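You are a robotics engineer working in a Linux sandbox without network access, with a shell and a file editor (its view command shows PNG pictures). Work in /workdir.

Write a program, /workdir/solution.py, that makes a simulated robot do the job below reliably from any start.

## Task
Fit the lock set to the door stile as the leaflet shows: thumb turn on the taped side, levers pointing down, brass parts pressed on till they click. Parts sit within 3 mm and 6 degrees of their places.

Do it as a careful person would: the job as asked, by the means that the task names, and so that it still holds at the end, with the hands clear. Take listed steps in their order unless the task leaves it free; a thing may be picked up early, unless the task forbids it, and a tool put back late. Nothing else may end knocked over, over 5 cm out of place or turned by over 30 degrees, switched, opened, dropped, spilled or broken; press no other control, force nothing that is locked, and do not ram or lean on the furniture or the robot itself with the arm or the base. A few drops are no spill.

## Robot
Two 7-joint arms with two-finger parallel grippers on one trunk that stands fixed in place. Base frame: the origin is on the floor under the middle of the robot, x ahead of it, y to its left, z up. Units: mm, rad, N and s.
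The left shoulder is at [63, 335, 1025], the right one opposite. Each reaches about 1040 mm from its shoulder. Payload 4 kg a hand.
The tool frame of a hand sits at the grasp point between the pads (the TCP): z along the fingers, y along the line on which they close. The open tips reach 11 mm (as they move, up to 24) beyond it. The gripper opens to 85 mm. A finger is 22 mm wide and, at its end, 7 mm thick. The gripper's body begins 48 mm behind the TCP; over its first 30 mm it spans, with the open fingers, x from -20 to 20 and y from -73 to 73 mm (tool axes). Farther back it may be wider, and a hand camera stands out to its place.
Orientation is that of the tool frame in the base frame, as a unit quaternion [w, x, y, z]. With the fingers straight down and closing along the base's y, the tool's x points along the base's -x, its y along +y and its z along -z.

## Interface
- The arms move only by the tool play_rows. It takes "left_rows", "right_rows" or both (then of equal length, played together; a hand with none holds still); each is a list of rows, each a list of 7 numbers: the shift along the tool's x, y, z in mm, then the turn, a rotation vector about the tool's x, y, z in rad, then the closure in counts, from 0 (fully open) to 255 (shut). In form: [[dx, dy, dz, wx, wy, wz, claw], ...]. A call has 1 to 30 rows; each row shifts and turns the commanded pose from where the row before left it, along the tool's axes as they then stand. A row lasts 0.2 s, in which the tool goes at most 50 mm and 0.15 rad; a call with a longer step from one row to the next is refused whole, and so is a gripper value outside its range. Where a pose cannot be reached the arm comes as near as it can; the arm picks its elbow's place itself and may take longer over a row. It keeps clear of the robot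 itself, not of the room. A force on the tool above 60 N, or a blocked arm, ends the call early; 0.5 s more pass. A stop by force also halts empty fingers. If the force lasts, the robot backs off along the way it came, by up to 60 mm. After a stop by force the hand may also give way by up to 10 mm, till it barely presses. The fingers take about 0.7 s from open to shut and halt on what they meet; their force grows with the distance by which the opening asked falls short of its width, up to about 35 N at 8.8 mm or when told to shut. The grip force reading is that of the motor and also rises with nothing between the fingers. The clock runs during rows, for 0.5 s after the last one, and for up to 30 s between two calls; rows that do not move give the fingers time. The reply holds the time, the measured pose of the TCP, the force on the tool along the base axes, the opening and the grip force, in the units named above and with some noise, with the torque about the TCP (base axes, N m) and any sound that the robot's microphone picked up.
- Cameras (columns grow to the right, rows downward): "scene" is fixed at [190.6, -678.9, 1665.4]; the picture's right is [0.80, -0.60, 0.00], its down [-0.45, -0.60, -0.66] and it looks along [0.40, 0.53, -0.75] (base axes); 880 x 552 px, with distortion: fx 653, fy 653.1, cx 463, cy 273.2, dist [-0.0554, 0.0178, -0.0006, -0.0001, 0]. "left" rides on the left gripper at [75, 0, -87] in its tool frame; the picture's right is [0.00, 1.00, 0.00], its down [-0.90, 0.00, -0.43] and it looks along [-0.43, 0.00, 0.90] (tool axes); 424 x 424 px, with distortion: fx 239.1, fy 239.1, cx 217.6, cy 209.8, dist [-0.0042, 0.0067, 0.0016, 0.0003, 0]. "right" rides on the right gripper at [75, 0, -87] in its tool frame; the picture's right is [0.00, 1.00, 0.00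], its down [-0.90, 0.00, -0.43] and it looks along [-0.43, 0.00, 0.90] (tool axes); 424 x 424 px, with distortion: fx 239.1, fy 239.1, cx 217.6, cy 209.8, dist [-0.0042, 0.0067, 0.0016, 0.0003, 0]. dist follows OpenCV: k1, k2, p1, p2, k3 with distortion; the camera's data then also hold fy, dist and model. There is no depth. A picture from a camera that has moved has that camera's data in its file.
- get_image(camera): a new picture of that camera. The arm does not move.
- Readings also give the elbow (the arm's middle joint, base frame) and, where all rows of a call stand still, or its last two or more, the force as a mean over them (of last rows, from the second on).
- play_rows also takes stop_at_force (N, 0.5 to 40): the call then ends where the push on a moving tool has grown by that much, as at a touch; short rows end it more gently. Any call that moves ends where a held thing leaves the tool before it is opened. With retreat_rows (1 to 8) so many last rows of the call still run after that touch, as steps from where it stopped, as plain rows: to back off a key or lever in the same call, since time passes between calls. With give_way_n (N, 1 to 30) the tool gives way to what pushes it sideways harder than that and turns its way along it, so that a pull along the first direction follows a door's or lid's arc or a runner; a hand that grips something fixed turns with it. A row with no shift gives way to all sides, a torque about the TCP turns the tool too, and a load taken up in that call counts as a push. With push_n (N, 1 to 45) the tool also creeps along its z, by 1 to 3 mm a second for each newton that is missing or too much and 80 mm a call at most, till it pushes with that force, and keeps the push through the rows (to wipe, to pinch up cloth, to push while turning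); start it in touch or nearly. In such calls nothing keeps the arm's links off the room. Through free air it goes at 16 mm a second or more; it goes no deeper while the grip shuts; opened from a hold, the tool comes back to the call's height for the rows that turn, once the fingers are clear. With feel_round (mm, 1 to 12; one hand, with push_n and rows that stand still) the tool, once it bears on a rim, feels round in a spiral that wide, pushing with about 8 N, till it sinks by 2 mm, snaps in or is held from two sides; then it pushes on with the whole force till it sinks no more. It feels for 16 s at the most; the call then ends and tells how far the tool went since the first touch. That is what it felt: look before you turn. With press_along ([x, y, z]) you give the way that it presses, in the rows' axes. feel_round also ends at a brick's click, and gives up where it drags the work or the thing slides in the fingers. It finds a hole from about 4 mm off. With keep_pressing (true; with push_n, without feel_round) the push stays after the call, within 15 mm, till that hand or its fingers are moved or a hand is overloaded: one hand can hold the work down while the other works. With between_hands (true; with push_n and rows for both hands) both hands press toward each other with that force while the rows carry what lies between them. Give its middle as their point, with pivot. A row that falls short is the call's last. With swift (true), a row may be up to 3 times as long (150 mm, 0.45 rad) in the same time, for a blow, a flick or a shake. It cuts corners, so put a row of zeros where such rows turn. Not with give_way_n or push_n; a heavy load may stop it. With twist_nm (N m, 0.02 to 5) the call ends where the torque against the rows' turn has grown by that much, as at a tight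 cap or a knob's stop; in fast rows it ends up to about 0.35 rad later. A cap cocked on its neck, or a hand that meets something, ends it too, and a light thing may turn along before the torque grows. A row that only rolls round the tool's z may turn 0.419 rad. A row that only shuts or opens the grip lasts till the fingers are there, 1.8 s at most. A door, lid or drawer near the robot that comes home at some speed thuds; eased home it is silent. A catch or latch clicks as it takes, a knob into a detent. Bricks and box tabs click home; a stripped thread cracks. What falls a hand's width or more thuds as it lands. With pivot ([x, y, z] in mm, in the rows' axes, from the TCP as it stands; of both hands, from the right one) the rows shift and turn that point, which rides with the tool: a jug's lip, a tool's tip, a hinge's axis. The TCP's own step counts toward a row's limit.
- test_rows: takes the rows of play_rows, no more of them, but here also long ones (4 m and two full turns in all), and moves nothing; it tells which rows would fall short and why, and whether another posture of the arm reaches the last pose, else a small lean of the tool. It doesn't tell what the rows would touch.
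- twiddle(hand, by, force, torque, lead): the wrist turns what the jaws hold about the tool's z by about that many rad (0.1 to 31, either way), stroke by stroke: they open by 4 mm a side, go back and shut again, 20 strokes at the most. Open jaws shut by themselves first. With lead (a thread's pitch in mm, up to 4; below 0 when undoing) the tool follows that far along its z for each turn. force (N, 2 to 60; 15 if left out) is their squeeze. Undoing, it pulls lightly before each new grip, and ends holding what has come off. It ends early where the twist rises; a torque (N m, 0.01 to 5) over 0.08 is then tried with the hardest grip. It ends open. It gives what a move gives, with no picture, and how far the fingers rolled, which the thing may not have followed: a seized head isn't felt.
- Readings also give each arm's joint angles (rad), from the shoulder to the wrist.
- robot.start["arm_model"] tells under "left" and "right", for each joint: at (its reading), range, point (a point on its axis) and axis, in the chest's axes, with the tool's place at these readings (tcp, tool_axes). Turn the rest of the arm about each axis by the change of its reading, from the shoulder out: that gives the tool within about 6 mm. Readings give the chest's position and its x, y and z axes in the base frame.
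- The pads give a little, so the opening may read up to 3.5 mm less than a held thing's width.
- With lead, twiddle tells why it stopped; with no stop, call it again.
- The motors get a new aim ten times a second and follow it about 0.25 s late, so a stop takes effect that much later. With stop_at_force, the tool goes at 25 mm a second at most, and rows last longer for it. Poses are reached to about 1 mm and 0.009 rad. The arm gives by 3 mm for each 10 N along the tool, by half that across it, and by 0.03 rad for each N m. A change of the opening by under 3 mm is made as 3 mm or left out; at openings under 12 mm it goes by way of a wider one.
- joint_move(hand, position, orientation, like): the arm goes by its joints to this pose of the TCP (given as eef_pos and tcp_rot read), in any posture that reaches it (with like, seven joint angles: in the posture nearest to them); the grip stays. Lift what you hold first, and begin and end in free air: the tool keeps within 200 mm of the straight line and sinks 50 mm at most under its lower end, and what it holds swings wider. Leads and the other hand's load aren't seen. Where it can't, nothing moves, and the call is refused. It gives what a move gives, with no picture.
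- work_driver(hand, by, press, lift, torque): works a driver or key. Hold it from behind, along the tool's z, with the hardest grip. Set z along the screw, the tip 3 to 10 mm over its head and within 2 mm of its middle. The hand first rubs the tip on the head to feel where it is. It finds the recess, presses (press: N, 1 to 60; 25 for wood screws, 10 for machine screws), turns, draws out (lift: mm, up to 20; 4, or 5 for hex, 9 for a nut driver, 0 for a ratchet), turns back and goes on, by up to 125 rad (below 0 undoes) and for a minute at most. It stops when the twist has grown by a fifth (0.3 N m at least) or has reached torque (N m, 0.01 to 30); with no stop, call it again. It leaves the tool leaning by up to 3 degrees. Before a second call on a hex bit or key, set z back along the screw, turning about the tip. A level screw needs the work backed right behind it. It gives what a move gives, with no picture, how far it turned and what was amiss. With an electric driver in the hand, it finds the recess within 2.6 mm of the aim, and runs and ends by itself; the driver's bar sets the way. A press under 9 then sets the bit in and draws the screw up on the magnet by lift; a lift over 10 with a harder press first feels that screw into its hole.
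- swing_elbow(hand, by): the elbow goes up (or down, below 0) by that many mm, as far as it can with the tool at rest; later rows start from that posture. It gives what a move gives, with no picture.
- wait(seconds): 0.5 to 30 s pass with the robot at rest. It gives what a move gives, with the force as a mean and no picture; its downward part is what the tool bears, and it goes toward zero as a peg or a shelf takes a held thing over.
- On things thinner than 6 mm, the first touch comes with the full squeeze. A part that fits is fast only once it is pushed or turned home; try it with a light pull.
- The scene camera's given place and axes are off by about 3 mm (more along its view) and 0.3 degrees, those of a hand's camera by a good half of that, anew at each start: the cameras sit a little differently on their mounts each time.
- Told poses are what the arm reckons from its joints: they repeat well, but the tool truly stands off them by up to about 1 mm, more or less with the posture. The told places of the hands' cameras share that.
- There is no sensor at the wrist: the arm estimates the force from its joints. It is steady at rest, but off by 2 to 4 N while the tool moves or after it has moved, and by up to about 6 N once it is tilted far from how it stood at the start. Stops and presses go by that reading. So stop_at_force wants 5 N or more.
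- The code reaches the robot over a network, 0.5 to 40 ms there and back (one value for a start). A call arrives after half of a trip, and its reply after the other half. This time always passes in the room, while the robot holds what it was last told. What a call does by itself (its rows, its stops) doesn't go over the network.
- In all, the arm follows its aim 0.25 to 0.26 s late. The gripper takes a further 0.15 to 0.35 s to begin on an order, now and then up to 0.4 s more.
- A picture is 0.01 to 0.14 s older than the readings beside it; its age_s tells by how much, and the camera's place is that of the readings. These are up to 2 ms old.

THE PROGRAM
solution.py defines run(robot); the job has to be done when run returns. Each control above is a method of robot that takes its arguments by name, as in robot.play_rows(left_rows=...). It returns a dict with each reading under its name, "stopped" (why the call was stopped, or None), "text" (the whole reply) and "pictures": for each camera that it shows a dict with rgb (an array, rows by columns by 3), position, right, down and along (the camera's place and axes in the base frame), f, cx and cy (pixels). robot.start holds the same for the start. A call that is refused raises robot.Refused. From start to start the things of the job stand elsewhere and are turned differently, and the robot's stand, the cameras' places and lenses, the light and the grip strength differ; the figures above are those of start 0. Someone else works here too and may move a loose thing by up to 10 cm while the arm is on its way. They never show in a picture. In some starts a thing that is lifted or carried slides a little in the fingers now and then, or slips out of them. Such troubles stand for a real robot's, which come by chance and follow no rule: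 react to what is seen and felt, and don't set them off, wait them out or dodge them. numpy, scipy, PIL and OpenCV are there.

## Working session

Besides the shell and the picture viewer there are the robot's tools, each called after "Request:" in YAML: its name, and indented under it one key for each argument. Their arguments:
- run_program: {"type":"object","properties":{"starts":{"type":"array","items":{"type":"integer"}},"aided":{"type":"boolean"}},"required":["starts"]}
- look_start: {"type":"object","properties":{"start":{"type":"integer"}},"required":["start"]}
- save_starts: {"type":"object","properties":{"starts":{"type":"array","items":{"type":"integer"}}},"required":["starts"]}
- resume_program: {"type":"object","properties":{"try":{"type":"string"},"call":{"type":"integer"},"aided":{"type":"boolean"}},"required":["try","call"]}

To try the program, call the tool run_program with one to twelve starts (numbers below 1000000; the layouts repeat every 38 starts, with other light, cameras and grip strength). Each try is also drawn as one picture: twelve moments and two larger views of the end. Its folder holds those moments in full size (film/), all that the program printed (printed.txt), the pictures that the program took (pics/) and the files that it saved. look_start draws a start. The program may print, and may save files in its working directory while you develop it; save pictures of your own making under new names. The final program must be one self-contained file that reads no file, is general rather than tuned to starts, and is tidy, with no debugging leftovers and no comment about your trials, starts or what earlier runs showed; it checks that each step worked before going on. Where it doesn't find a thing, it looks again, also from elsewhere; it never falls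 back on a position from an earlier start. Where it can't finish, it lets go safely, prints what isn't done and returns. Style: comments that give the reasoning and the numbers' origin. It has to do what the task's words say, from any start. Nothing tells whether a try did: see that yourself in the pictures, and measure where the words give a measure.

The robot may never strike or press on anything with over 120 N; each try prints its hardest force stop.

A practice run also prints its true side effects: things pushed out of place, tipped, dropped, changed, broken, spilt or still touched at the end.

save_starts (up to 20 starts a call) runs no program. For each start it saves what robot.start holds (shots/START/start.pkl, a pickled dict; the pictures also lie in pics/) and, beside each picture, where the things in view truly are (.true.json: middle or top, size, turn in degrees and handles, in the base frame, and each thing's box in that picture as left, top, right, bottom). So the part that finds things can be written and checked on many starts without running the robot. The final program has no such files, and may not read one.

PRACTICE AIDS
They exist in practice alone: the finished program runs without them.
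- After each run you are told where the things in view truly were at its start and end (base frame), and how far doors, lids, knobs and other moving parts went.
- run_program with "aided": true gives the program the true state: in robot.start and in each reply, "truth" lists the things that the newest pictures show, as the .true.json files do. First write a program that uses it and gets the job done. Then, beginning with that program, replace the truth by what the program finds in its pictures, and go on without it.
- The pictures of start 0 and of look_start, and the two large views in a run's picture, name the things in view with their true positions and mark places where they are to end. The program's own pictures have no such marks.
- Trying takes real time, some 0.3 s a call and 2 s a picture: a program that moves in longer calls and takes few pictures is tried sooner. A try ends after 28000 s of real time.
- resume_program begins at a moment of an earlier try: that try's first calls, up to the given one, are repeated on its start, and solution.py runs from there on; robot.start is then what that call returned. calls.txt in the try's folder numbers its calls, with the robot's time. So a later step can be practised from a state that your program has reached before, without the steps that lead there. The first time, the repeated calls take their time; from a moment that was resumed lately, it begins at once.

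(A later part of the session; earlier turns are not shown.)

View /workdir/w/m.png

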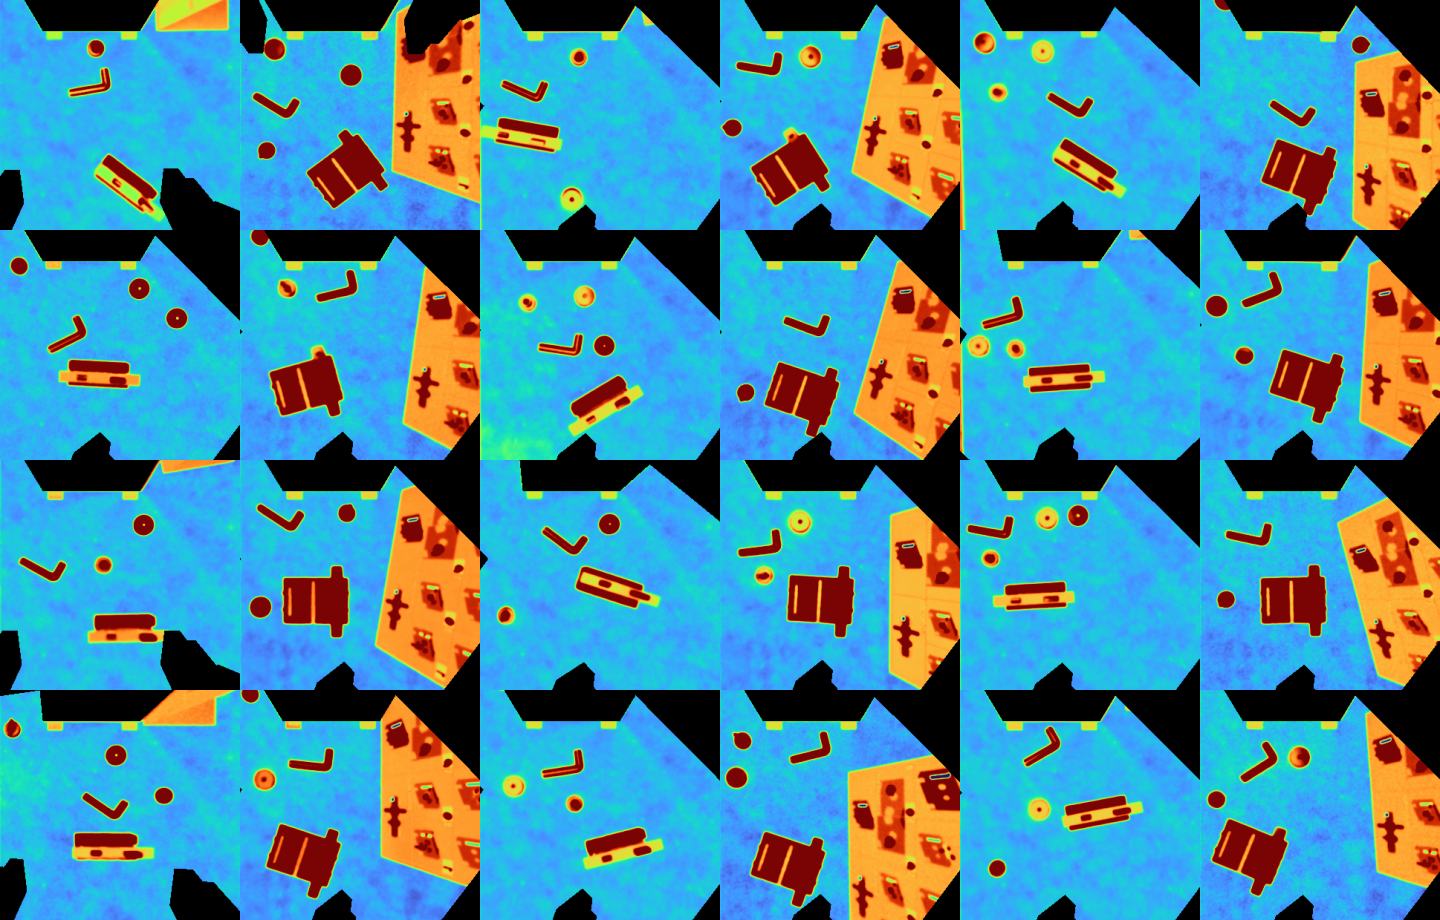

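```bash
cd /workdir && ls src w && cat src/a_geom.py src/c_vision.py
```

```text
src:
a_geom.py
c_vision.py
d_models.py
e_arm.py

w:
base.py
build.sh
cal1.py
cal2.py
dev.py
e1.py
e2.py
e3.py
e4.py
e4b.py
e5.py
e6.py
e7.py
l.png
m.png
m2.png
mont.py
pm.py
rel.py
st1.py
st2.py
stiles.pkl
stiles.py
stilexy.pkl
t.py
truth.py
vt.py
wall.py
x0.py
import cv2
import numpy as np
from scipy import ndimage
from scipy.spatial.distance import cdist
from scipy.spatial.transform import Rotation

# ---------------------------------------------------------------------------
# Geometry.  A pose is a 4 x 4 matrix; lengths are in mm, angles in rad.
# ---------------------------------------------------------------------------

X, Y, Z = np.eye(3)
DEG = np.pi / 180


def unit(v):
    v = np.asarray(v, float)
    return v / np.linalg.norm(v, axis=-1, keepdims=True)


def pose(at=(0, 0, 0), axes=None):
    T = np.eye(4)
    T[:3, 3] = at
    if axes is not None:
        T[:3, :3] = axes
    return T


def shift(x=0.0, y=0.0, z=0.0):
    return pose((x, y, z))


def turn(axis, angle=1.0):
    return pose(axes=Rotation.from_rotvec(np.asarray(axis, float) * angle).as_matrix())


def aim(at, z, x):
    """The pose at `at` whose z axis is `z` and whose x axis lies nearest to `x`."""
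    z = unit(z)
    x = unit(x - z * np.dot(x, z))
    return pose(at, np.column_stack([x, np.cross(z, x), z]))


def inv(T):
    return pose(-T[:3, :3].T @ T[:3, 3], T[:3, :3].T)


def apply(T, points):
    return np.asarray(points, float) @ T[:3, :3].T + T[:3, 3]


def rotvec(T):
    return Rotation.from_matrix(T[:3, :3]).as_rotvec()


def yaw_of(T):
    return np.arctan2(T[1, 0], T[0, 0])


def gap(A, B):
    """Distance and angle between two poses."""
    D = inv(A) @ B
    return np.linalg.norm(D[:3, 3]), np.linalg.norm(rotvec(D))


def blend(A, B, share):
    """The pose that lies `share` of the way from A to B."""
    T = A @ turn(rotvec(inv(A) @ B), share)
    T[:3, 3] += share * (B[:3, 3] - A[:3, 3])
    return T


# ---------------------------------------------------------------------------
# Seeing.  Things are modelled as boxes, rods and lines drawn on them; a pose is
# measured by drawing the model's visible edges onto the edges in the pictures.
# ---------------------------------------------------------------------------

SKIN = 0.15  # solids are shrunk by this in sight tests, so that they don't hide their own edges


def line(a, b, step):
    """Points and tangents along a straight edge; its corners, which blur, are left out."""
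    a, b = np.asarray(a, float), np.asarray(b, float)
    n = max(1, int(np.linalg.norm(b - a) / step))
    share = (np.arange(n) + 1.0) / (n + 1)
    return a + share[:, None] * (b - a), np.tile(unit(b - a), (n, 1))


def circle(frame, radius, step):
    """Points and tangents round the z axis of `frame`."""
    t = np.linspace(0, 2 * np.pi, max(12, int(2 * np.pi * radius / step)), endpoint=False)
    out = np.column_stack([np.cos(t), np.sin(t), 0 * t])
    return apply(frame, radius * out), np.cross(Z, out) @ frame[:3, :3].T


def slab(origin, way, low, high):
    """The stretch of each ray origin + t * way that lies between two parallel planes."""
    way = np.where(np.abs(way) < 1e-9, 1e-9, way)
    a, b = (low - origin) / way, (high - origin) / way
    return np.minimum(a, b), np.maximum(a, b)


class Box:
    def __init__(self, xs, ys, zs, frame=None, drawn=True):
        self.low, self.high = np.sort(np.array([xs, ys, zs], float), axis=1).T
        self.frame = np.eye(4) if frame is None else frame
        self.drawn = drawn

    def edges(self, eye, step):
        corner = np.array([self.low, self.high])
        for i, j, k in ((0, 1, 2), (1, 2, 0), (2, 0, 1)):
            for m, n in ((0, 0), (0, 1), (1, 0), (1, 1)):
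                ends = corner.copy()
                ends[:, j], ends[:, k] = corner[m, j], corner[n, k]
                yield line(*apply(self.frame, ends), step)

    def hides(self, eye, points, grow):
        eye, points = apply(inv(self.frame), eye), apply(inv(self.frame), points)
        near, far = slab(eye, points - eye, self.low - grow, self.high + grow)
        return np.maximum(near.max(-1), 0) < np.minimum(far.min(-1), 1)


class Rod:
    """A cylinder from a to b; `rims` tells which of its ends (0, 1) are sharp edges."""

    def __init__(self, a, b, radius, rims=(0, 1), drawn=True):
        way = np.subtract(b, a, dtype=float)
        self.frame = aim(a, way, np.eye(3)[np.argmin(np.abs(way))])
        self.length, self.radius, self.rims, self.drawn = np.linalg.norm(way), radius, rims, drawn

    def edges(self, eye, step):
        for end in self.rims:
            yield circle(self.frame @ shift(z=end * self.length), self.radius, step)
        x, y, _ = apply(inv(self.frame), eye)
        if np.hypot(x, y) > self.radius:
            for side in (-1, 1):
                t = np.arctan2(y, x) + side * np.arccos(self.radius / np.hypot(x, y))
                foot = self.radius * np.array([np.cos(t), np.sin(t), 0])
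                yield line(*apply(self.frame, [foot, foot + self.length * Z]), step)

    def hides(self, eye, points, grow):
        eye, points = apply(inv(self.frame), eye), apply(inv(self.frame), points)
        way = points - eye
        a = np.maximum((way[..., :2] ** 2).sum(-1), 1e-9)
        b = way[..., :2] @ eye[:2]
        root = np.sqrt(np.maximum(b * b - a * (eye[:2] @ eye[:2] - (self.radius + grow) ** 2), 0))
        near, far = slab(eye[2], way[..., 2], -grow, self.length + grow)
        near, far = np.maximum(near, (-b - root) / a), np.minimum(far, (-b + root) / a)
        return np.maximum(near, 0) < np.minimum(far, 1)


class Mark:
    """Edges without a body: the rim of a hole, the border of a tape."""

    drawn = True

    def hides(self, eye, points, grow):
        return np.zeros(points.shape[:-1], bool)


class Ring(Mark):
    def __init__(self, at, axis, radius):
        self.frame, self.radius = aim(at, axis, np.eye(3)[np.argmin(np.abs(axis))]), radius

    def edges(self, eye, step):
        yield circle(self.frame, self.radius, step)


class Path(Mark):
    def __init__(self, *corners):
        self.corners = corners

    def edges(self, eye, step):
        for a, b in zip(self.corners, self.corners[1:]):
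            yield line(a, b, step)


def window(xs, ys, z):
    """A level rectangle."""
    return Path(*[(xs[i], ys[j], z) for i, j in ((0, 0), (1, 0), (1, 1), (0, 1), (0, 0))])


def hidden(model, T, eye, points, grow=-SKIN):
    """Which of the points the model at pose T hides from the eye."""
    eye, points = apply(inv(T), eye), apply(inv(T), points)
    return np.any([solid.hides(eye, points, grow) for solid in model], axis=0)


class View:
    """A picture, its camera's pose (x right, y down, z ahead) and what stands in its way."""

    def __init__(self, picture, frame=None, screens=()):
        told = aim(picture["position"], picture["along"], np.array(picture["right"], float))
        self.frame = told if frame is None else frame
        self.eye = self.frame[:3, 3]
        self.focal = np.array([picture["f"], picture.get("fy", picture["f"])])
        self.centre = np.array([picture["cx"], picture["cy"]])
        self.lens = np.array(picture.get("dist", np.zeros(5)), float)
        self.rgb = cv2.GaussianBlur(np.asarray(picture["rgb"], np.float32), (0, 0), 0.6)
        self.screens = list(screens)

    def project(self, points):
        """Pixels of base-frame points; what lies behind or far beside the camera lands outside."""
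        q = apply(inv(self.frame), points)
        depth = np.maximum(q[..., 2], 1e-3)
        x, y = np.clip(q[..., 0] / depth, -2, 2), np.clip(q[..., 1] / depth, -2, 2)
        k1, k2, p1, p2, k3 = self.lens
        r = x * x + y * y
        bulge = 1 + r * (k1 + r * (k2 + r * k3))
        u = x * bulge + 2 * p1 * x * y + p2 * (r + 2 * x * x)
        v = y * bulge + 2 * p2 * x * y + p1 * (r + 2 * y * y)
        return np.stack([u, v], -1) * self.focal + self.centre

    def colours(self, pixels):
        pixels = np.asarray(pixels, np.float32)
        return cv2.remap(self.rgb, pixels[..., 0], pixels[..., 1], cv2.INTER_LINEAR,
                         borderMode=cv2.BORDER_REPLICATE)

    def sees(self, points, screens=()):
        pixels = self.project(points)
        seen = np.all((pixels > 3) & (pixels < np.array(self.rgb.shape[1::-1]) - 4), axis=-1)
        for model, T in self.screens + list(screens):
            seen &= ~hidden(model, T, self.eye, points, grow=0.8)
        return seen


def outline(view, model, T, screens=(), spacing=3.0):
    """Points (about `spacing` px apart) and tangents on the edges of a model that a view shows."""
    eye = apply(inv(T), view.eye)
    step = spacing * np.linalg.norm(eye) / view.focal[0]
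    drawn = [edge for solid in model if solid.drawn for edge in solid.edges(eye, step)]
    points = apply(T, np.vstack([edge[0] for edge in drawn]))
    tangents = np.vstack([edge[1] for edge in drawn]) @ T[:3, :3].T
    keep = view.sees(points, screens) & ~hidden(model, T, view.eye, points)
    # An edge seen nearly end on has no direction in the picture.
    keep &= np.abs((unit(points - view.eye) * tangents).sum(1)) < 0.97
    return points[keep], tangents[keep]


def clearness(contrast):
    """0 to 1.  A contrast of 0.1 is a plain edge, 0.03 is about the grain of a dim picture."""
    return contrast ** 2 / (contrast ** 2 + 0.1 ** 2)


def scan(model, T, views, changes, screens=()):
    """Of the poses T @ change, the one whose outline lies best on the edges in the views."""
    changes, total = np.array(changes), np.zeros(len(changes))
    for view in views:
        points, tangents = outline(view, model, T, screens, spacing=4.0)
        if not len(points):
            continue
        moved = T @ changes @ inv(T)
        for first in range(0, len(moved), 500):
            R, t = moved[first:first + 500, :3, :3], moved[first:first + 500, None, :3, 3]
            at = points @ R.transpose(0, 2, 1) + t
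            pixels = view.project(at)
            along = unit(view.project(at + 0.1 * tangents @ R.transpose(0, 2, 1)) - pixels + 1e-9)
            across = along[..., ::-1] * (1, -1)
            a, b = view.colours(pixels + across), view.colours(pixels - across)
            contrast = np.linalg.norm(a - b, axis=-1) / ((a + b).mean(-1) + 60)
            total[first:first + 500] += clearness(contrast).sum(1)
    return T @ changes[total.argmax()]


def spread(x=0.0, y=0.0, z=0.0, step=1.0, turns=(np.eye(4),)):
    """Changes for `scan`: a grid of shifts up to x, y, z either way, each with all the turns."""
    xs, ys, zs = [step * np.arange(-round(r / step), round(r / step) + 1) for r in (x, y, z)]
    changes = np.tile(np.array(turns)[:, None], (1, len(xs) * len(ys) * len(zs), 1, 1))
    changes[..., :3, 3] += np.stack(np.meshgrid(xs, ys, zs), -1).reshape(-1, 3)
    return changes.reshape(-1, 4, 4)


class Trace:
    """A model's visible edge points in one view, with the picture's contrast across each."""

    PITCH = 0.5  # px between the samples across an edge

    def __init__(self, view, model, T, reach, screens=()):
        points, tangents = outline(view, model, T, screens)
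        self.view, self.local, self.count = view, apply(inv(T), points), len(points)
        if not self.count:
            return
        self.pixels = view.project(points)
        along = unit(view.project(points + 0.1 * tangents) - self.pixels)
        self.normals = along[:, ::-1] * (1, -1)
        across = np.arange(-reach - 1, reach + 1.01, self.PITCH)
        rows = self.pixels[:, None] + across[:, None] * self.normals[:, None]
        profile = np.mean([view.colours(rows + k * along[:, None]) for k in (-1, 0, 1)], axis=0)
        # Contrast: the change of colour per pixel as a share of the brightness round the edge.
        level = profile.mean((1, 2))[:, None] + 30
        contrast = np.linalg.norm(profile[:, 2:] - profile[:, :-2], axis=2) / level
        before, here, after = contrast[:, :-2], contrast[:, 1:-1], contrast[:, 2:]
        peak = (here >= before) & (here > after)
        self.contrast = np.where(peak, here, 0)
        bend = np.where(peak, before - 2 * here + after, -1)
        self.offsets = across[2:-2] + self.PITCH * np.where(peak, (before - after) / (2 * bend), 0)

    def match(self, T, width):
        """Per point: px to the best edge within about `width`, a weight, and px per mm of shift."""
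        points = apply(T, self.local)
        pixels = self.view.project(points)
        misses = self.offsets - ((pixels - self.pixels) * self.normals).sum(1)[:, None]
        merit = clearness(self.contrast) * np.exp(-0.5 * (misses / width) ** 2)
        best = np.arange(self.count), merit.argmax(1)
        slopes = [((self.view.project(points + 0.1 * e) - pixels) * self.normals).sum(1) / 0.1 for e in (X, Y, Z)]
        return misses[best], merit[best], np.column_stack(slopes)


def fit(model, T, views, slack, reach=6.0, screens=()):
    """Refine the pose T of a model on the views.

    `slack` holds how far the pose may be off, along and about its own axes (mm, degrees), and
    `reach` how far (px) from the drawn edges the real ones are sought.  Returns the pose and the
    share of the model's visible outline that lies on an edge.
    """
    start, stiffness = T, 1 / np.maximum(np.multiply(slack, [1, 1, 1, DEG, DEG, DEG]), 1e-6) ** 2
    widths = [w for w in (12.0, 8.0, 5.0, 3.0, 2.0, 1.3) if w < reach] + [0.8, 0.6]
    for width in widths:
        traces = [Trace(view, model, T, np.ceil(2 * width + 1), screens) for view in views]
        traces = [trace for trace in traces if trace.count]
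        if sum(trace.count for trace in traces) < 12:
            return start, 0.0
        for _ in range(4):
            off = inv(start) @ T
            H, g = np.diag(stiffness), -stiffness * np.r_[off[:3, 3], rotvec(off)]
            for trace in traces:
                miss, weight, slopes = trace.match(T, width)
                slopes = slopes @ T[:3, :3]
                J = np.hstack([slopes, np.cross(trace.local, slopes)])
                # Neighbouring points share their errors, so each counts as if 1.5 widths unsure.
                weight = weight / (1.5 * width) ** 2
                H, g = H + J.T @ (weight[:, None] * J), g + J.T @ (weight * miss)
            step = np.linalg.solve(H, g)
            T = T @ shift(*step[:3]) @ turn(step[3:])
    return T, float(np.concatenate([trace.match(T, 0.8)[1] for trace in traces]).mean())
```

```bash
cd /workdir && cat src/d_models.py src/e_arm.py
```

```text
# ---------------------------------------------------------------------------
# What the things look like.  Sizes were measured in calibrated pictures.
# ---------------------------------------------------------------------------

BENCH_Z = 740.0

# The hand camera in the tool frame, as specified; the real one sits 1 to 2 mm off.
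MOUNT = aim((75.0, 0.0, -87.4), (-0.4301, 0.0, 0.9028), Y)

# Edges of one open finger and of the palm (tool frame), on which the camera is calibrated.
HAND_EDGES = [
    [(-10.84, 42.72, 5.92), (-10.71, 42.61, -24.88)], [(6.69, 42.76, 11.64), (-5.17, 42.65, 11.40)],
    [(11.28, 48.15, 7.95), (11.09, 41.88, 7.81)], [(10.92, 44.25, 6.15), (11.11, 44.11, -24.97)],
    [(11.08, 49.31, -1.50), (11.14, 49.21, -24.96)], [(11.12, 48.52, -26.05), (11.13, 44.20, -26.05)],
    [(17.60, 30.02, -48.12), (17.60, 20.65, -59.07)], [(11.56, 14.64, -48.88), (11.55, 7.81, -48.87)],
    [(11.09, 6.95, -48.82), (11.07, 0.44, -50.57)], [(11.10, 15.17, -49.10), (11.10, 15.17, -51.14)]]
OPEN_HAND = [Path(*np.multiply(edge, (1, side, 1))) for edge in HAND_EDGES for side in (1, -1)]


def tip_reach(width):
    """How far the finger tips stand beyond the TCP: they swing on 57 mm links, from 11 to 24 mm."""
    return np.sqrt(57.15 ** 2 - (width / 2 - 4.9) ** 2) - 32.6


def hand_shape(width):
    """What the gripper hides from a camera at an opening."""
    half, tip = width / 2, tip_reach(width)
    parts = [Box((-12, 12), (-16, 16), (-90, -48)), Box((-15, 15), (-40, 40), (-90, -53))]
    for side in (1, -1):
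        knuckle = np.array([0, side * (half + 7.8), tip - 44])
        link = aim(knuckle, (0, side * 12.7, -77) - knuckle, X)
        parts += [Box((-11, 11), (side * half, side * (half + 7)), (tip - 38, tip)),
                  Box((-8, 8), (side * (half + 6), side * (half + 14)), (tip - 38, tip - 5)),
                  Box((-18, 18), (-7, 7), (-7, 57), link),
                  Box((-14, 14), (side * (half + 10), side * 75), (-90, tip - 36))]
    return parts


def hand_balls(width):
    """The hand and wrist as balls (x, y, z, radius in the tool frame), for keeping clear."""
    half, tip = width / 2, tip_reach(width)
    balls = [(0, 0, z, 39) for z in (-125, -160, -195, -230, -265)]
    balls += [(80, 0, -98, 22), (-43, 0, -102, 23), (0, 0, -68, 20)]
    for side in (1, -1):
        balls += [(x, side * (half + 3.5), tip - z, 3.5) for x in (-7.5, 0, 7.5) for z in (3.5, 12, 22, 34)]
        balls += [(0, side * (half + 7), tip - z, 8) for z in (13, 24, 34)]
        balls += [(x, side * (half + y), tip - 47, 9) for x in (-9, 9) for y in (8, 23)]
        balls += [(0, side * 58, -68 - 0.2 * width, 14), (0, side * 28, -80, 20), (57, side * 30, -158, 26)]
    return np.array(balls, float)


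# The stile: origin in the middle of its top, x away from the taped end, the tape on the -y face.
HALF_THICK, BOSS_HEIGHT, BOSS_Z = 22.0, 7.0, -57.0
LEVER_X, TURN_X = -39.0, 39.0
BOSSES = {LEVER_X: (21.5, 6.8), TURN_X: (16.5, 4.9)}  # radius and bore radius
STILE_WOOD = [Box((-130, 130), (-22, 22), (-180, -6), drawn=False),
              window((-130, 130), (-22, 22), 0), window((-90.6, 90.6), (-12.5, 12.5), 0),
              Path((-124, -22, -105), (-124, -22, 0), (-124, -4, 0), (-98, -4, 0), (-98, -22, 0),
                   (-98, -22, -105), (-124, -22, -105))]
for _side in (1, -1):
    STILE_WOOD += [Box((-130, 130), (_side * 12.5, _side * 22), (-7, 0), drawn=False),
                   Box((_side * 90.6, _side * 130), (-22, 22), (-7, 0), drawn=False),
                   Path((-130, _side * 22, 0), (-130, _side * 22, -180)),
                   Path((130, _side * 22, 0), (130, _side * 22, -180))]
MORTISE = [window((-62.4, 62.4), (-7.8, 7.8), -6)]


def seat(side, x):
    """The frame on a face (side 1 or -1) at a boss, in the stile's frame: z outward, x up."""
    return aim((x, side * HALF_THICK, BOSS_Z), side * Y, Z)


def boss(side, x):
    radius, bore = BOSSES[x]
    foot, face = apply(seat(side, x), [(0, 0, 0), (0, 0, BOSS_HEIGHT)])
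    return [Rod(foot, face, radius, rims=(1,)), Ring(face, Y, bore)]


STILE = STILE_WOOD + MORTISE + [piece for s in (1, -1) for x in BOSSES for piece in boss(s, x)]

# Lock and faceplate: origin in the middle of the plate's top, x toward the dead bolt.
LOCK = [Box((-89.5, 89.5), (-11.8, 11.8), (-3, 0)), Box((22.8, 54.8), (-4.8, 4.8), (0, 20)),
        window((-49.5, -27.5), (-6, 6), 0), Box((-49.5, -27.5), (-6, 6), (0, 5), drawn=False),
        Box((-61, 61), (-7, 7), (-81, -3))]
FACEPLATE = [Box((-89.5, 89.5), (-12, 12), (-3, 0)),
             window((-50.2, -27.3), (-6.4, 6.4), 0), window((22.4, 55.5), (-5.1, 5.1), 0)]

# Spindles: origin in the middle, z along them.
LONG_SPINDLE = [Box((-4, 4), (-4, 4), (-52.5, 52.5))]
SHORT_SPINDLE = [Box((-3, 3), (-3, 3), (-36.5, 36.5))]

# Parts for the faces: origin in the middle of the back, z outward, x up once they are fitted.
ROSE = [Rod((0, 0, 0), (0, 0, 9.4), 25.1), Ring((0, 0, 10), Z, 6.3)]
INDICATOR = [Rod((0, 0, 0), (0, 0, 9.2), 20.1), Rod((0, 0, 9), (0, 0, 20.6), 11.8, rims=(1,)),
             Ring((0, 0, 21), Z, 9.3)]
THUMB_TURN = [Rod((0, 0, 0), (0, 0, 9.2), 20.1), Rod((0, 0, 9), (0, 0, 19.6), 8.8, rims=(1,)),
              Box((-14.7, 14.7), (-3.8, 3.8), (19.6, 36.3))]
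NECK = 48.2  # from the lever's socket to the axis of its handle
LEVER = [Rod((0, 0, 0), (0, 0, 38), 9.4, rims=(0,)), Rod((-11, 0, NECK), (-100, 0, NECK), 9.4, rims=(1,)),
         Rod((0, 0, 36), (-13, 0, NECK + 1), 9.4, drawn=False)]


# ---------------------------------------------------------------------------
# Moving.  The robot doesn't keep clear of the room, so postures are chosen here.
# ---------------------------------------------------------------------------

# Link lengths and joint ranges (less a margin) from the robot's arm model.
UPPER_ARM, FOREARM, HAND_LENGTH = 420.8, 314.4, 309.5
JOINT_RANGE = np.array([2.95, 2.1, 2.95, 2.45, 2.95, 1.97, 2.95])
OPEN = 85.0


class Trouble(Exception):
    """Something didn't go as planned; the message says what."""


def distance(box, T, points):
    """How far points are from a box at pose T (negative inside)."""
    q = apply(inv(T @ box.frame), points)
    out = np.maximum(box.low - q, q - box.high)
    return np.linalg.norm(np.maximum(out, 0), axis=-1) + np.minimum(out.max(-1), 0)


def clearance(balls, obstacles):
    """The least gap between balls (..., n, 4) and obstacles, each a box with its pose."""
    gaps = [(distance(box, T, balls[..., :3]) - balls[..., 3]).min(-1) for box, T in obstacles]
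    return np.min(gaps, axis=0)


def placed(T, balls):
    return np.column_stack([apply(T, balls[:, :3]), balls[:, 3]])


class Arm:
    def __init__(self, rig, name):
        self.rig, self.name = rig, name
        self.side = 1 if name == "left" else -1
        self.model, self.chest = rig.reading["arm_model"][name], np.array(rig.reading["chest position"])
        self.shoulder = self.chest + (60, self.side * 330, 0)
        # The two arms are mirror images: their roll joints count the opposite way.
        self.signs = np.array([-1, 1, 1, 1, 1, 1, 1]) if name == "left" else np.array([1, 1, -1, 1, -1, 1, -1])
        self.aimed = self.at  # rows add to the commanded pose, which isn't reported
        self.claw = 0
        self.told_mount = self.mount = None
        self.load = np.zeros((0, 4))  # balls round what the hand holds, in the tool frame

    @property
    def at(self):
        w, x, y, z = self.rig.reading[self.name + "_tcp_rot"]
        return pose(self.rig.reading[self.name + "_eef_pos"], Rotation.from_quat([x, y, z, w]).as_matrix())

    @property
    def joints(self):
        return np.array(self.rig.reading[self.name + "_joint angles"])

    @property
    def width(self):
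        return float(np.clip(self.rig.reading[self.name + "_gripper_width"], 0, OPEN))

    @property
    def force(self):
        return np.array(self.rig.reading[self.name + "_ft_force"])

    # -- kinematics --

    def chain(self, joints):
        """For rows of joint angles: a point on each joint's axis, the axes, and the tool's pose."""
        turned = np.atleast_2d(joints) - self.model["at"]
        R, t = np.tile(np.eye(3), (len(turned), 1, 1)), np.tile(self.chest, (len(turned), 1))
        points, axes = [], []
        for point, axis, angle in zip(np.array(self.model["point"]), unit(self.model["axis"]), turned.T):
            points.append(R @ point + t)
            axes.append(R @ axis)
            R = R @ Rotation.from_rotvec(angle[:, None] * axis).as_matrix()
            t = points[-1] - R @ point
        tool = np.tile(np.eye(4), (len(turned), 1, 1))
        tool[:, :3, :3], tool[:, :3, 3] = R @ np.transpose(self.model["tool_axes"]), R @ self.model["tcp"] + t
        return np.stack(points, 1), np.stack(axes, 1), tool

    def follow(self, joints, T):
        """From each row of joint angles, the nearest that reaches T, and whether it does."""
        for _ in range(5):
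            points, axes, tool = self.chain(joints)
            # Turns are weighed by 200 mm, so that they count about as much as shifts.
            J = np.dstack([np.cross(axes, tool[:, None, :3, 3] - points), 200 * axes])
            twist = Rotation.from_matrix(T[:3, :3] @ tool[:, :3, :3].transpose(0, 2, 1)).as_rotvec()
            miss = np.hstack([T[:3, 3] - tool[:, :3, 3], 200 * twist])
            pull = np.linalg.solve(J.transpose(0, 2, 1) @ J + 25 * np.eye(6), miss[..., None])
            joints = joints + np.clip((J @ pull)[..., 0], -0.4, 0.4)
        good = (np.linalg.norm(miss, axis=1) < 1) & np.all(np.abs(joints) < JOINT_RANGE, axis=1)
        return joints, good & (joints[:, 3] > 0.3) & (joints[:, 5] > 0.2)

    def postures(self, T):
        """Joint angles that reach T, for elbow places from inboard over upright to level outboard.

        They are solved for an ideal shoulder, elbow and wrist, then refined on the arm's model.
        """
        span = apply(T, (0, 0, -HAND_LENGTH)) - self.shoulder
        length = np.linalg.norm(span)
        if not 260 < length < UPPER_ARM + FOREARM - 4:
            return np.zeros((0, 7))
        way, along = span / length, (UPPER_ARM ** 2 - FOREARM ** 2 + length ** 2) / (2 * length)
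        up = unit(Z - way * way[2])
        swing = np.arange(-40, 91, 20)[:, None] * DEG
        elbow = along * way + np.sqrt(UPPER_ARM ** 2 - along ** 2) * (
            np.cos(swing) * up + np.sin(swing) * self.side * np.cross(up, way))
        upper, fore = unit(elbow), unit(span - elbow)
        hinge, bend = unit(np.cross(upper, fore)), np.arccos((upper * fore).sum(1))
        shoulders = roll_pitch_roll(np.stack([np.cross(hinge, upper), hinge, upper], -1))
        wrist = roll_pitch_roll(np.stack([np.cross(hinge, fore), hinge, fore], 1) @ (T[:3, :3] * (-1, -1, 1)))[0]
        found = np.vstack([np.column_stack([shoulder, bend, wrist]) for shoulder in shoulders]) * self.signs
        found, good = self.follow(found[np.abs(found[:, 0]) < 2.2], T)  # the shoulder faces the bench
        return found[good]

    def body(self, joints, carried):
        """Balls round the arm, and the `carried` ones (tool frame), for each row of joint angles."""
        points, _, tool = self.chain(joints)
        shoulder, elbow, wrist = points[:, 1:2], points[:, 3:4], points[:, 5:6]
        share = np.array([0.4, 0.6, 0.8, 1.0])[:, None]
        centres = [shoulder + share * (elbow - shoulder), elbow + share * (wrist - elbow),
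                   tool[:, None, :3, 3] + carried[:, :3] @ tool[:, :3, :3].transpose(0, 2, 1)]
        radii = np.r_[55, 55, 62, 72, 50, 50, 52, 62, carried[:, 3]]
        return np.dstack([np.concatenate(centres, 1), np.tile(radii, (len(tool), 1))])

    def strain(self, joints):
        """How awkward postures are: near a joint's end, or with the wrist straight (singular)."""
        near_end = np.maximum(np.abs(joints) - (JOINT_RANGE - 0.35), 0)
        return 20 * (near_end ** 2).sum(1) + 20 * np.maximum(0.45 - np.abs(joints[:, 5]), 0) ** 2

    # -- orders --

    def play(self, rows, **options):
        """Play rows of six numbers; returns why they were stopped, or None."""
        for first in range(0, len(rows), 30):
            part = [[float(v) for v in row] + [self.claw] for row in rows[first:first + 30]]
            stopped = self.rig.order("play_rows", **{self.name + "_rows": part}, **options)
            if stopped or "push_n" in options or "give_way_n" in options:
                self.aimed = self.at
                if stopped:
                    return stopped
            else:
                for row in part:
                    self.aimed = self.aimed @ shift(*row[:3]) @ turn(row[3:6])
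        return None

    def glide(self, T, step=25.0, **options):
        """Go straight to T, by at most `step` mm and a like angle per row."""
        length, angle = gap(self.aimed, T)
        n = int(np.ceil(max(length / step, angle / (0.004 * step), 1)))
        poses = [blend(self.aimed, T, i / n) for i in range(n + 1)]
        moves = [inv(a) @ b for a, b in zip(poses, poses[1:])]
        return self.play([np.r_[move[:3, 3], rotvec(move)] for move in moves], **options)

    def rest(self, rows=2):
        """Stand still; the force reading is then a mean."""
        self.play(np.zeros((rows, 6)))

    def settle(self, T, tolerance=0.3, free=(), tries=8):
        """Get the TCP to T; joint friction leaves it up to 1 mm off, differently at each nudge."""
        self.glide(T, step=15)
        for _ in range(tries):
            error = inv(self.at) @ T
            if np.linalg.norm(np.delete(error[:3, 3], free)) < tolerance and np.linalg.norm(rotvec(error)) < 0.004:
                return
            self.play([np.r_[0.8 * np.clip(error[:3, 3], -5, 5), 0.8 * np.clip(rotvec(error), -0.05, 0.05)], np.zeros(6)])
            self.aimed = T

    def open_to(self, width):
        """0 shuts the fingers with their full force."""
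        self.claw = int(np.clip(round(255 * (1 - width / OPEN)), 0, 255))
        self.rest(1)

    def swing_to(self, T, joints, splits=3):
        """Go straight in joint space.  The robot refuses wide swings, so those go in halves."""
        path = self.chain(np.linspace(self.joints, joints, 9))[2]
        stray = path[:, :3, 3] - np.linspace(path[0, :3, 3], path[-1, :3, 3], 9)
        sink = min(path[0, 2, 3], path[-1, 2, 3]) - path[:, 2, 3].min()
        if not splits or (np.linalg.norm(stray, axis=1).max() < 150 and sink < 30):
            x, y, z, w = Rotation.from_matrix(T[:3, :3]).as_quat().tolist()
            try:
                stopped = self.rig.order("joint_move", hand=self.name, position=T[:3, 3].tolist(),
                                         orientation=[w, x, y, z], like=joints.tolist())
            except self.rig.robot.Refused as refusal:
                if splits < 2:
                    raise Trouble(f"the {self.name} arm can't go there: {refusal}") from refusal
            else:
                self.aimed = self.at if stopped else T
                if stopped:
                    raise Trouble(f"the {self.name} arm was {stopped}")
                return
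        self.swing_to(path[4], (self.joints + joints) / 2, splits - 1)
        self.swing_to(T, joints, splits - 1)

    # -- planning --

    def carried(self, width=None):
        return np.vstack([hand_balls(self.width if width is None else width), self.load])

    def room(self, joints, carried, with_other=True):
        """The least gap to the room, the robot's columns and the other arm, per row of joint angles."""
        balls = self.body(joints, carried)
        gaps = clearance(balls, self.rig.obstacles())
        others = np.array([[*(arm.shoulder - z * Z), 60] for arm in self.rig.arms for z in (0, 100, 200)])
        if with_other:
            other = self.rig.other(self)
            others = np.vstack([others, other.body(other.joints, other.carried())[0]])
        apart = cdist(balls[:, 1:, :3].reshape(-1, 3), others[:, :3]) - others[:, 3]
        apart = apart.min(1).reshape(len(balls), -1) - balls[:, 1:, 3]
        return np.minimum(gaps, apart.min(1) - 10)

    def options(self, route, with_other=True):
        """Postures at the first pose from which the rest can be reached by straight moves, with costs."""
        first = joints = self.postures(route[0])
        cost = np.zeros(len(first))
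        for T in route:
            if len(first):
                joints, good = self.follow(joints, T)
                room = self.room(joints, hand_balls(OPEN)[3:5], with_other)  # the arm and wrist alone
                cost = np.maximum(cost, self.strain(joints) + np.maximum(70 - room, 0) / 25)
                good &= room > 15
                first, joints, cost = first[good], joints[good], cost[good]
        return first, cost

    def travel(self, T, then=()):
        """Go to T through free air, in a posture that suits the straight moves to the poses `then`."""
        goals, cost = self.options([T, *then])
        if not len(goals):
            raise Trouble(f"the {self.name} arm can't reach {np.round(T[:3, 3])}")
        start, carried = self.joints, self.carried()
        goals = goals[np.argsort(cost + 0.15 * np.abs(goals - start).sum(1))][:4]
        ends = self.room(np.vstack([start, goals]), carried)

        def clear(stops, least):
            """Whether a path keeps 30 mm off everything, or what its ends do where that is less."""
            path = np.vstack([np.linspace(a, b, 3 + int(np.abs(b - a).max() / 0.05)) for a, b in zip(stops, stops[1:])])
            if self.room(path[::6], carried).min() < min(least) - 3 and min(least) < 33:
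                return False
            tcp = self.chain(path)[2][:, :3, 3]
            away = [np.linalg.norm(tcp - tcp[i], axis=1) for i in (0, -1)]
            need = np.minimum(30, np.minimum(least[0] - 3 + 0.1 * away[0], least[1] - 3 + 0.1 * away[1]))
            return np.all(self.room(path, carried) >= need)

        for goal, end in zip(goals, ends[1:]):
            if clear([start, goal], (ends[0], end)):
                return self.swing_to(T, goal)
        # No straight swing is clear: try stops on the way, the shortest detours first.
        chance = np.random.default_rng(0)
        which = chance.integers(0, len(goals), 400)
        stops = start + chance.uniform(0.1, 0.9, (400, 1)) * (goals[which] - start)
        stops += chance.normal(size=(400, 7)) * chance.uniform(0.1, 0.7, (400, 1))
        stops[:, 1] -= np.sign(stops[:, 1]) * chance.uniform(0, 0.4, 400)  # a raised shoulder lifts the hand
        usable = np.all(np.abs(stops) < JOINT_RANGE, axis=1) & (stops[:, 3] > 0.3) & (self.room(stops, carried) > 50)
        detour = np.linalg.norm(stops - start, axis=1) + np.linalg.norm(stops - goals[which], axis=1) + 0.3 * which
        for i in [i for i in np.argsort(detour) if usable[i]][:80]:
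            if clear([start, stops[i], goals[which[i]]], (ends[0], ends[1 + which[i]])):
                self.swing_to(self.chain(stops[i])[2][0], stops[i])
                return self.swing_to(T, goals[which[i]])
        raise Trouble(f"the {self.name} arm finds no clear way to {np.round(T[:3, 3])}")

    # -- the hand's camera --

    def calibrate(self, picture):
        """Find where the camera really sits from a picture of the open fingers."""
        self.told_mount = inv(self.at) @ View(picture).frame
        views = [View(picture, MOUNT)]
        T = scan(OPEN_HAND, np.eye(4), views, spread(4, 4, 7, step=0.5))
        T, score = fit(OPEN_HAND, T, views, (1.5, 1.5, 2, 0.15, 0.15, 0.15), reach=2.5)
        self.mount = inv(T) @ MOUNT
        return score

    def look(self):
        picture = self.rig.picture(self.name)
        tool = View(picture).frame @ inv(self.told_mount)
        view = View(picture, tool @ self.mount, [(hand_shape(self.width), tool)])
        view.tool = tool
        return view


def roll_pitch_roll(R):
    """Both ways to write rotations as turns about z, y and z."""
    angles = np.column_stack([np.arctan2(R[:, 1, 2], R[:, 0, 2]), np.arccos(np.clip(R[:, 2, 2], -1, 1)),
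                              np.arctan2(R[:, 2, 1], -R[:, 2, 0])])
    return angles, (angles * (1, -1, 1) + (0, np.pi, 0)) % (2 * np.pi) - np.pi


class Rig:
    """The robot with its newest readings."""

    def __init__(self, robot):
        self.robot, self.reading = robot, robot.start
        self.arms = self.left, self.right = Arm(self, "left"), Arm(self, "right")
        self.fixed = {"bench": [(Box((-2000, 2000), (-2000, 2000), (0, BENCH_Z)), np.eye(4))]}

    def other(self, arm):
        return self.right if arm is self.left else self.left

    def obstacles(self):
        return [obstacle for group in self.fixed.values() for obstacle in group]

    def order(self, control, **arguments):
        self.reading = getattr(self.robot, control)(**arguments)
        return self.reading["stopped"]

    def picture(self, camera):
        return self.robot.get_image(camera=camera)["pictures"][camera]
```

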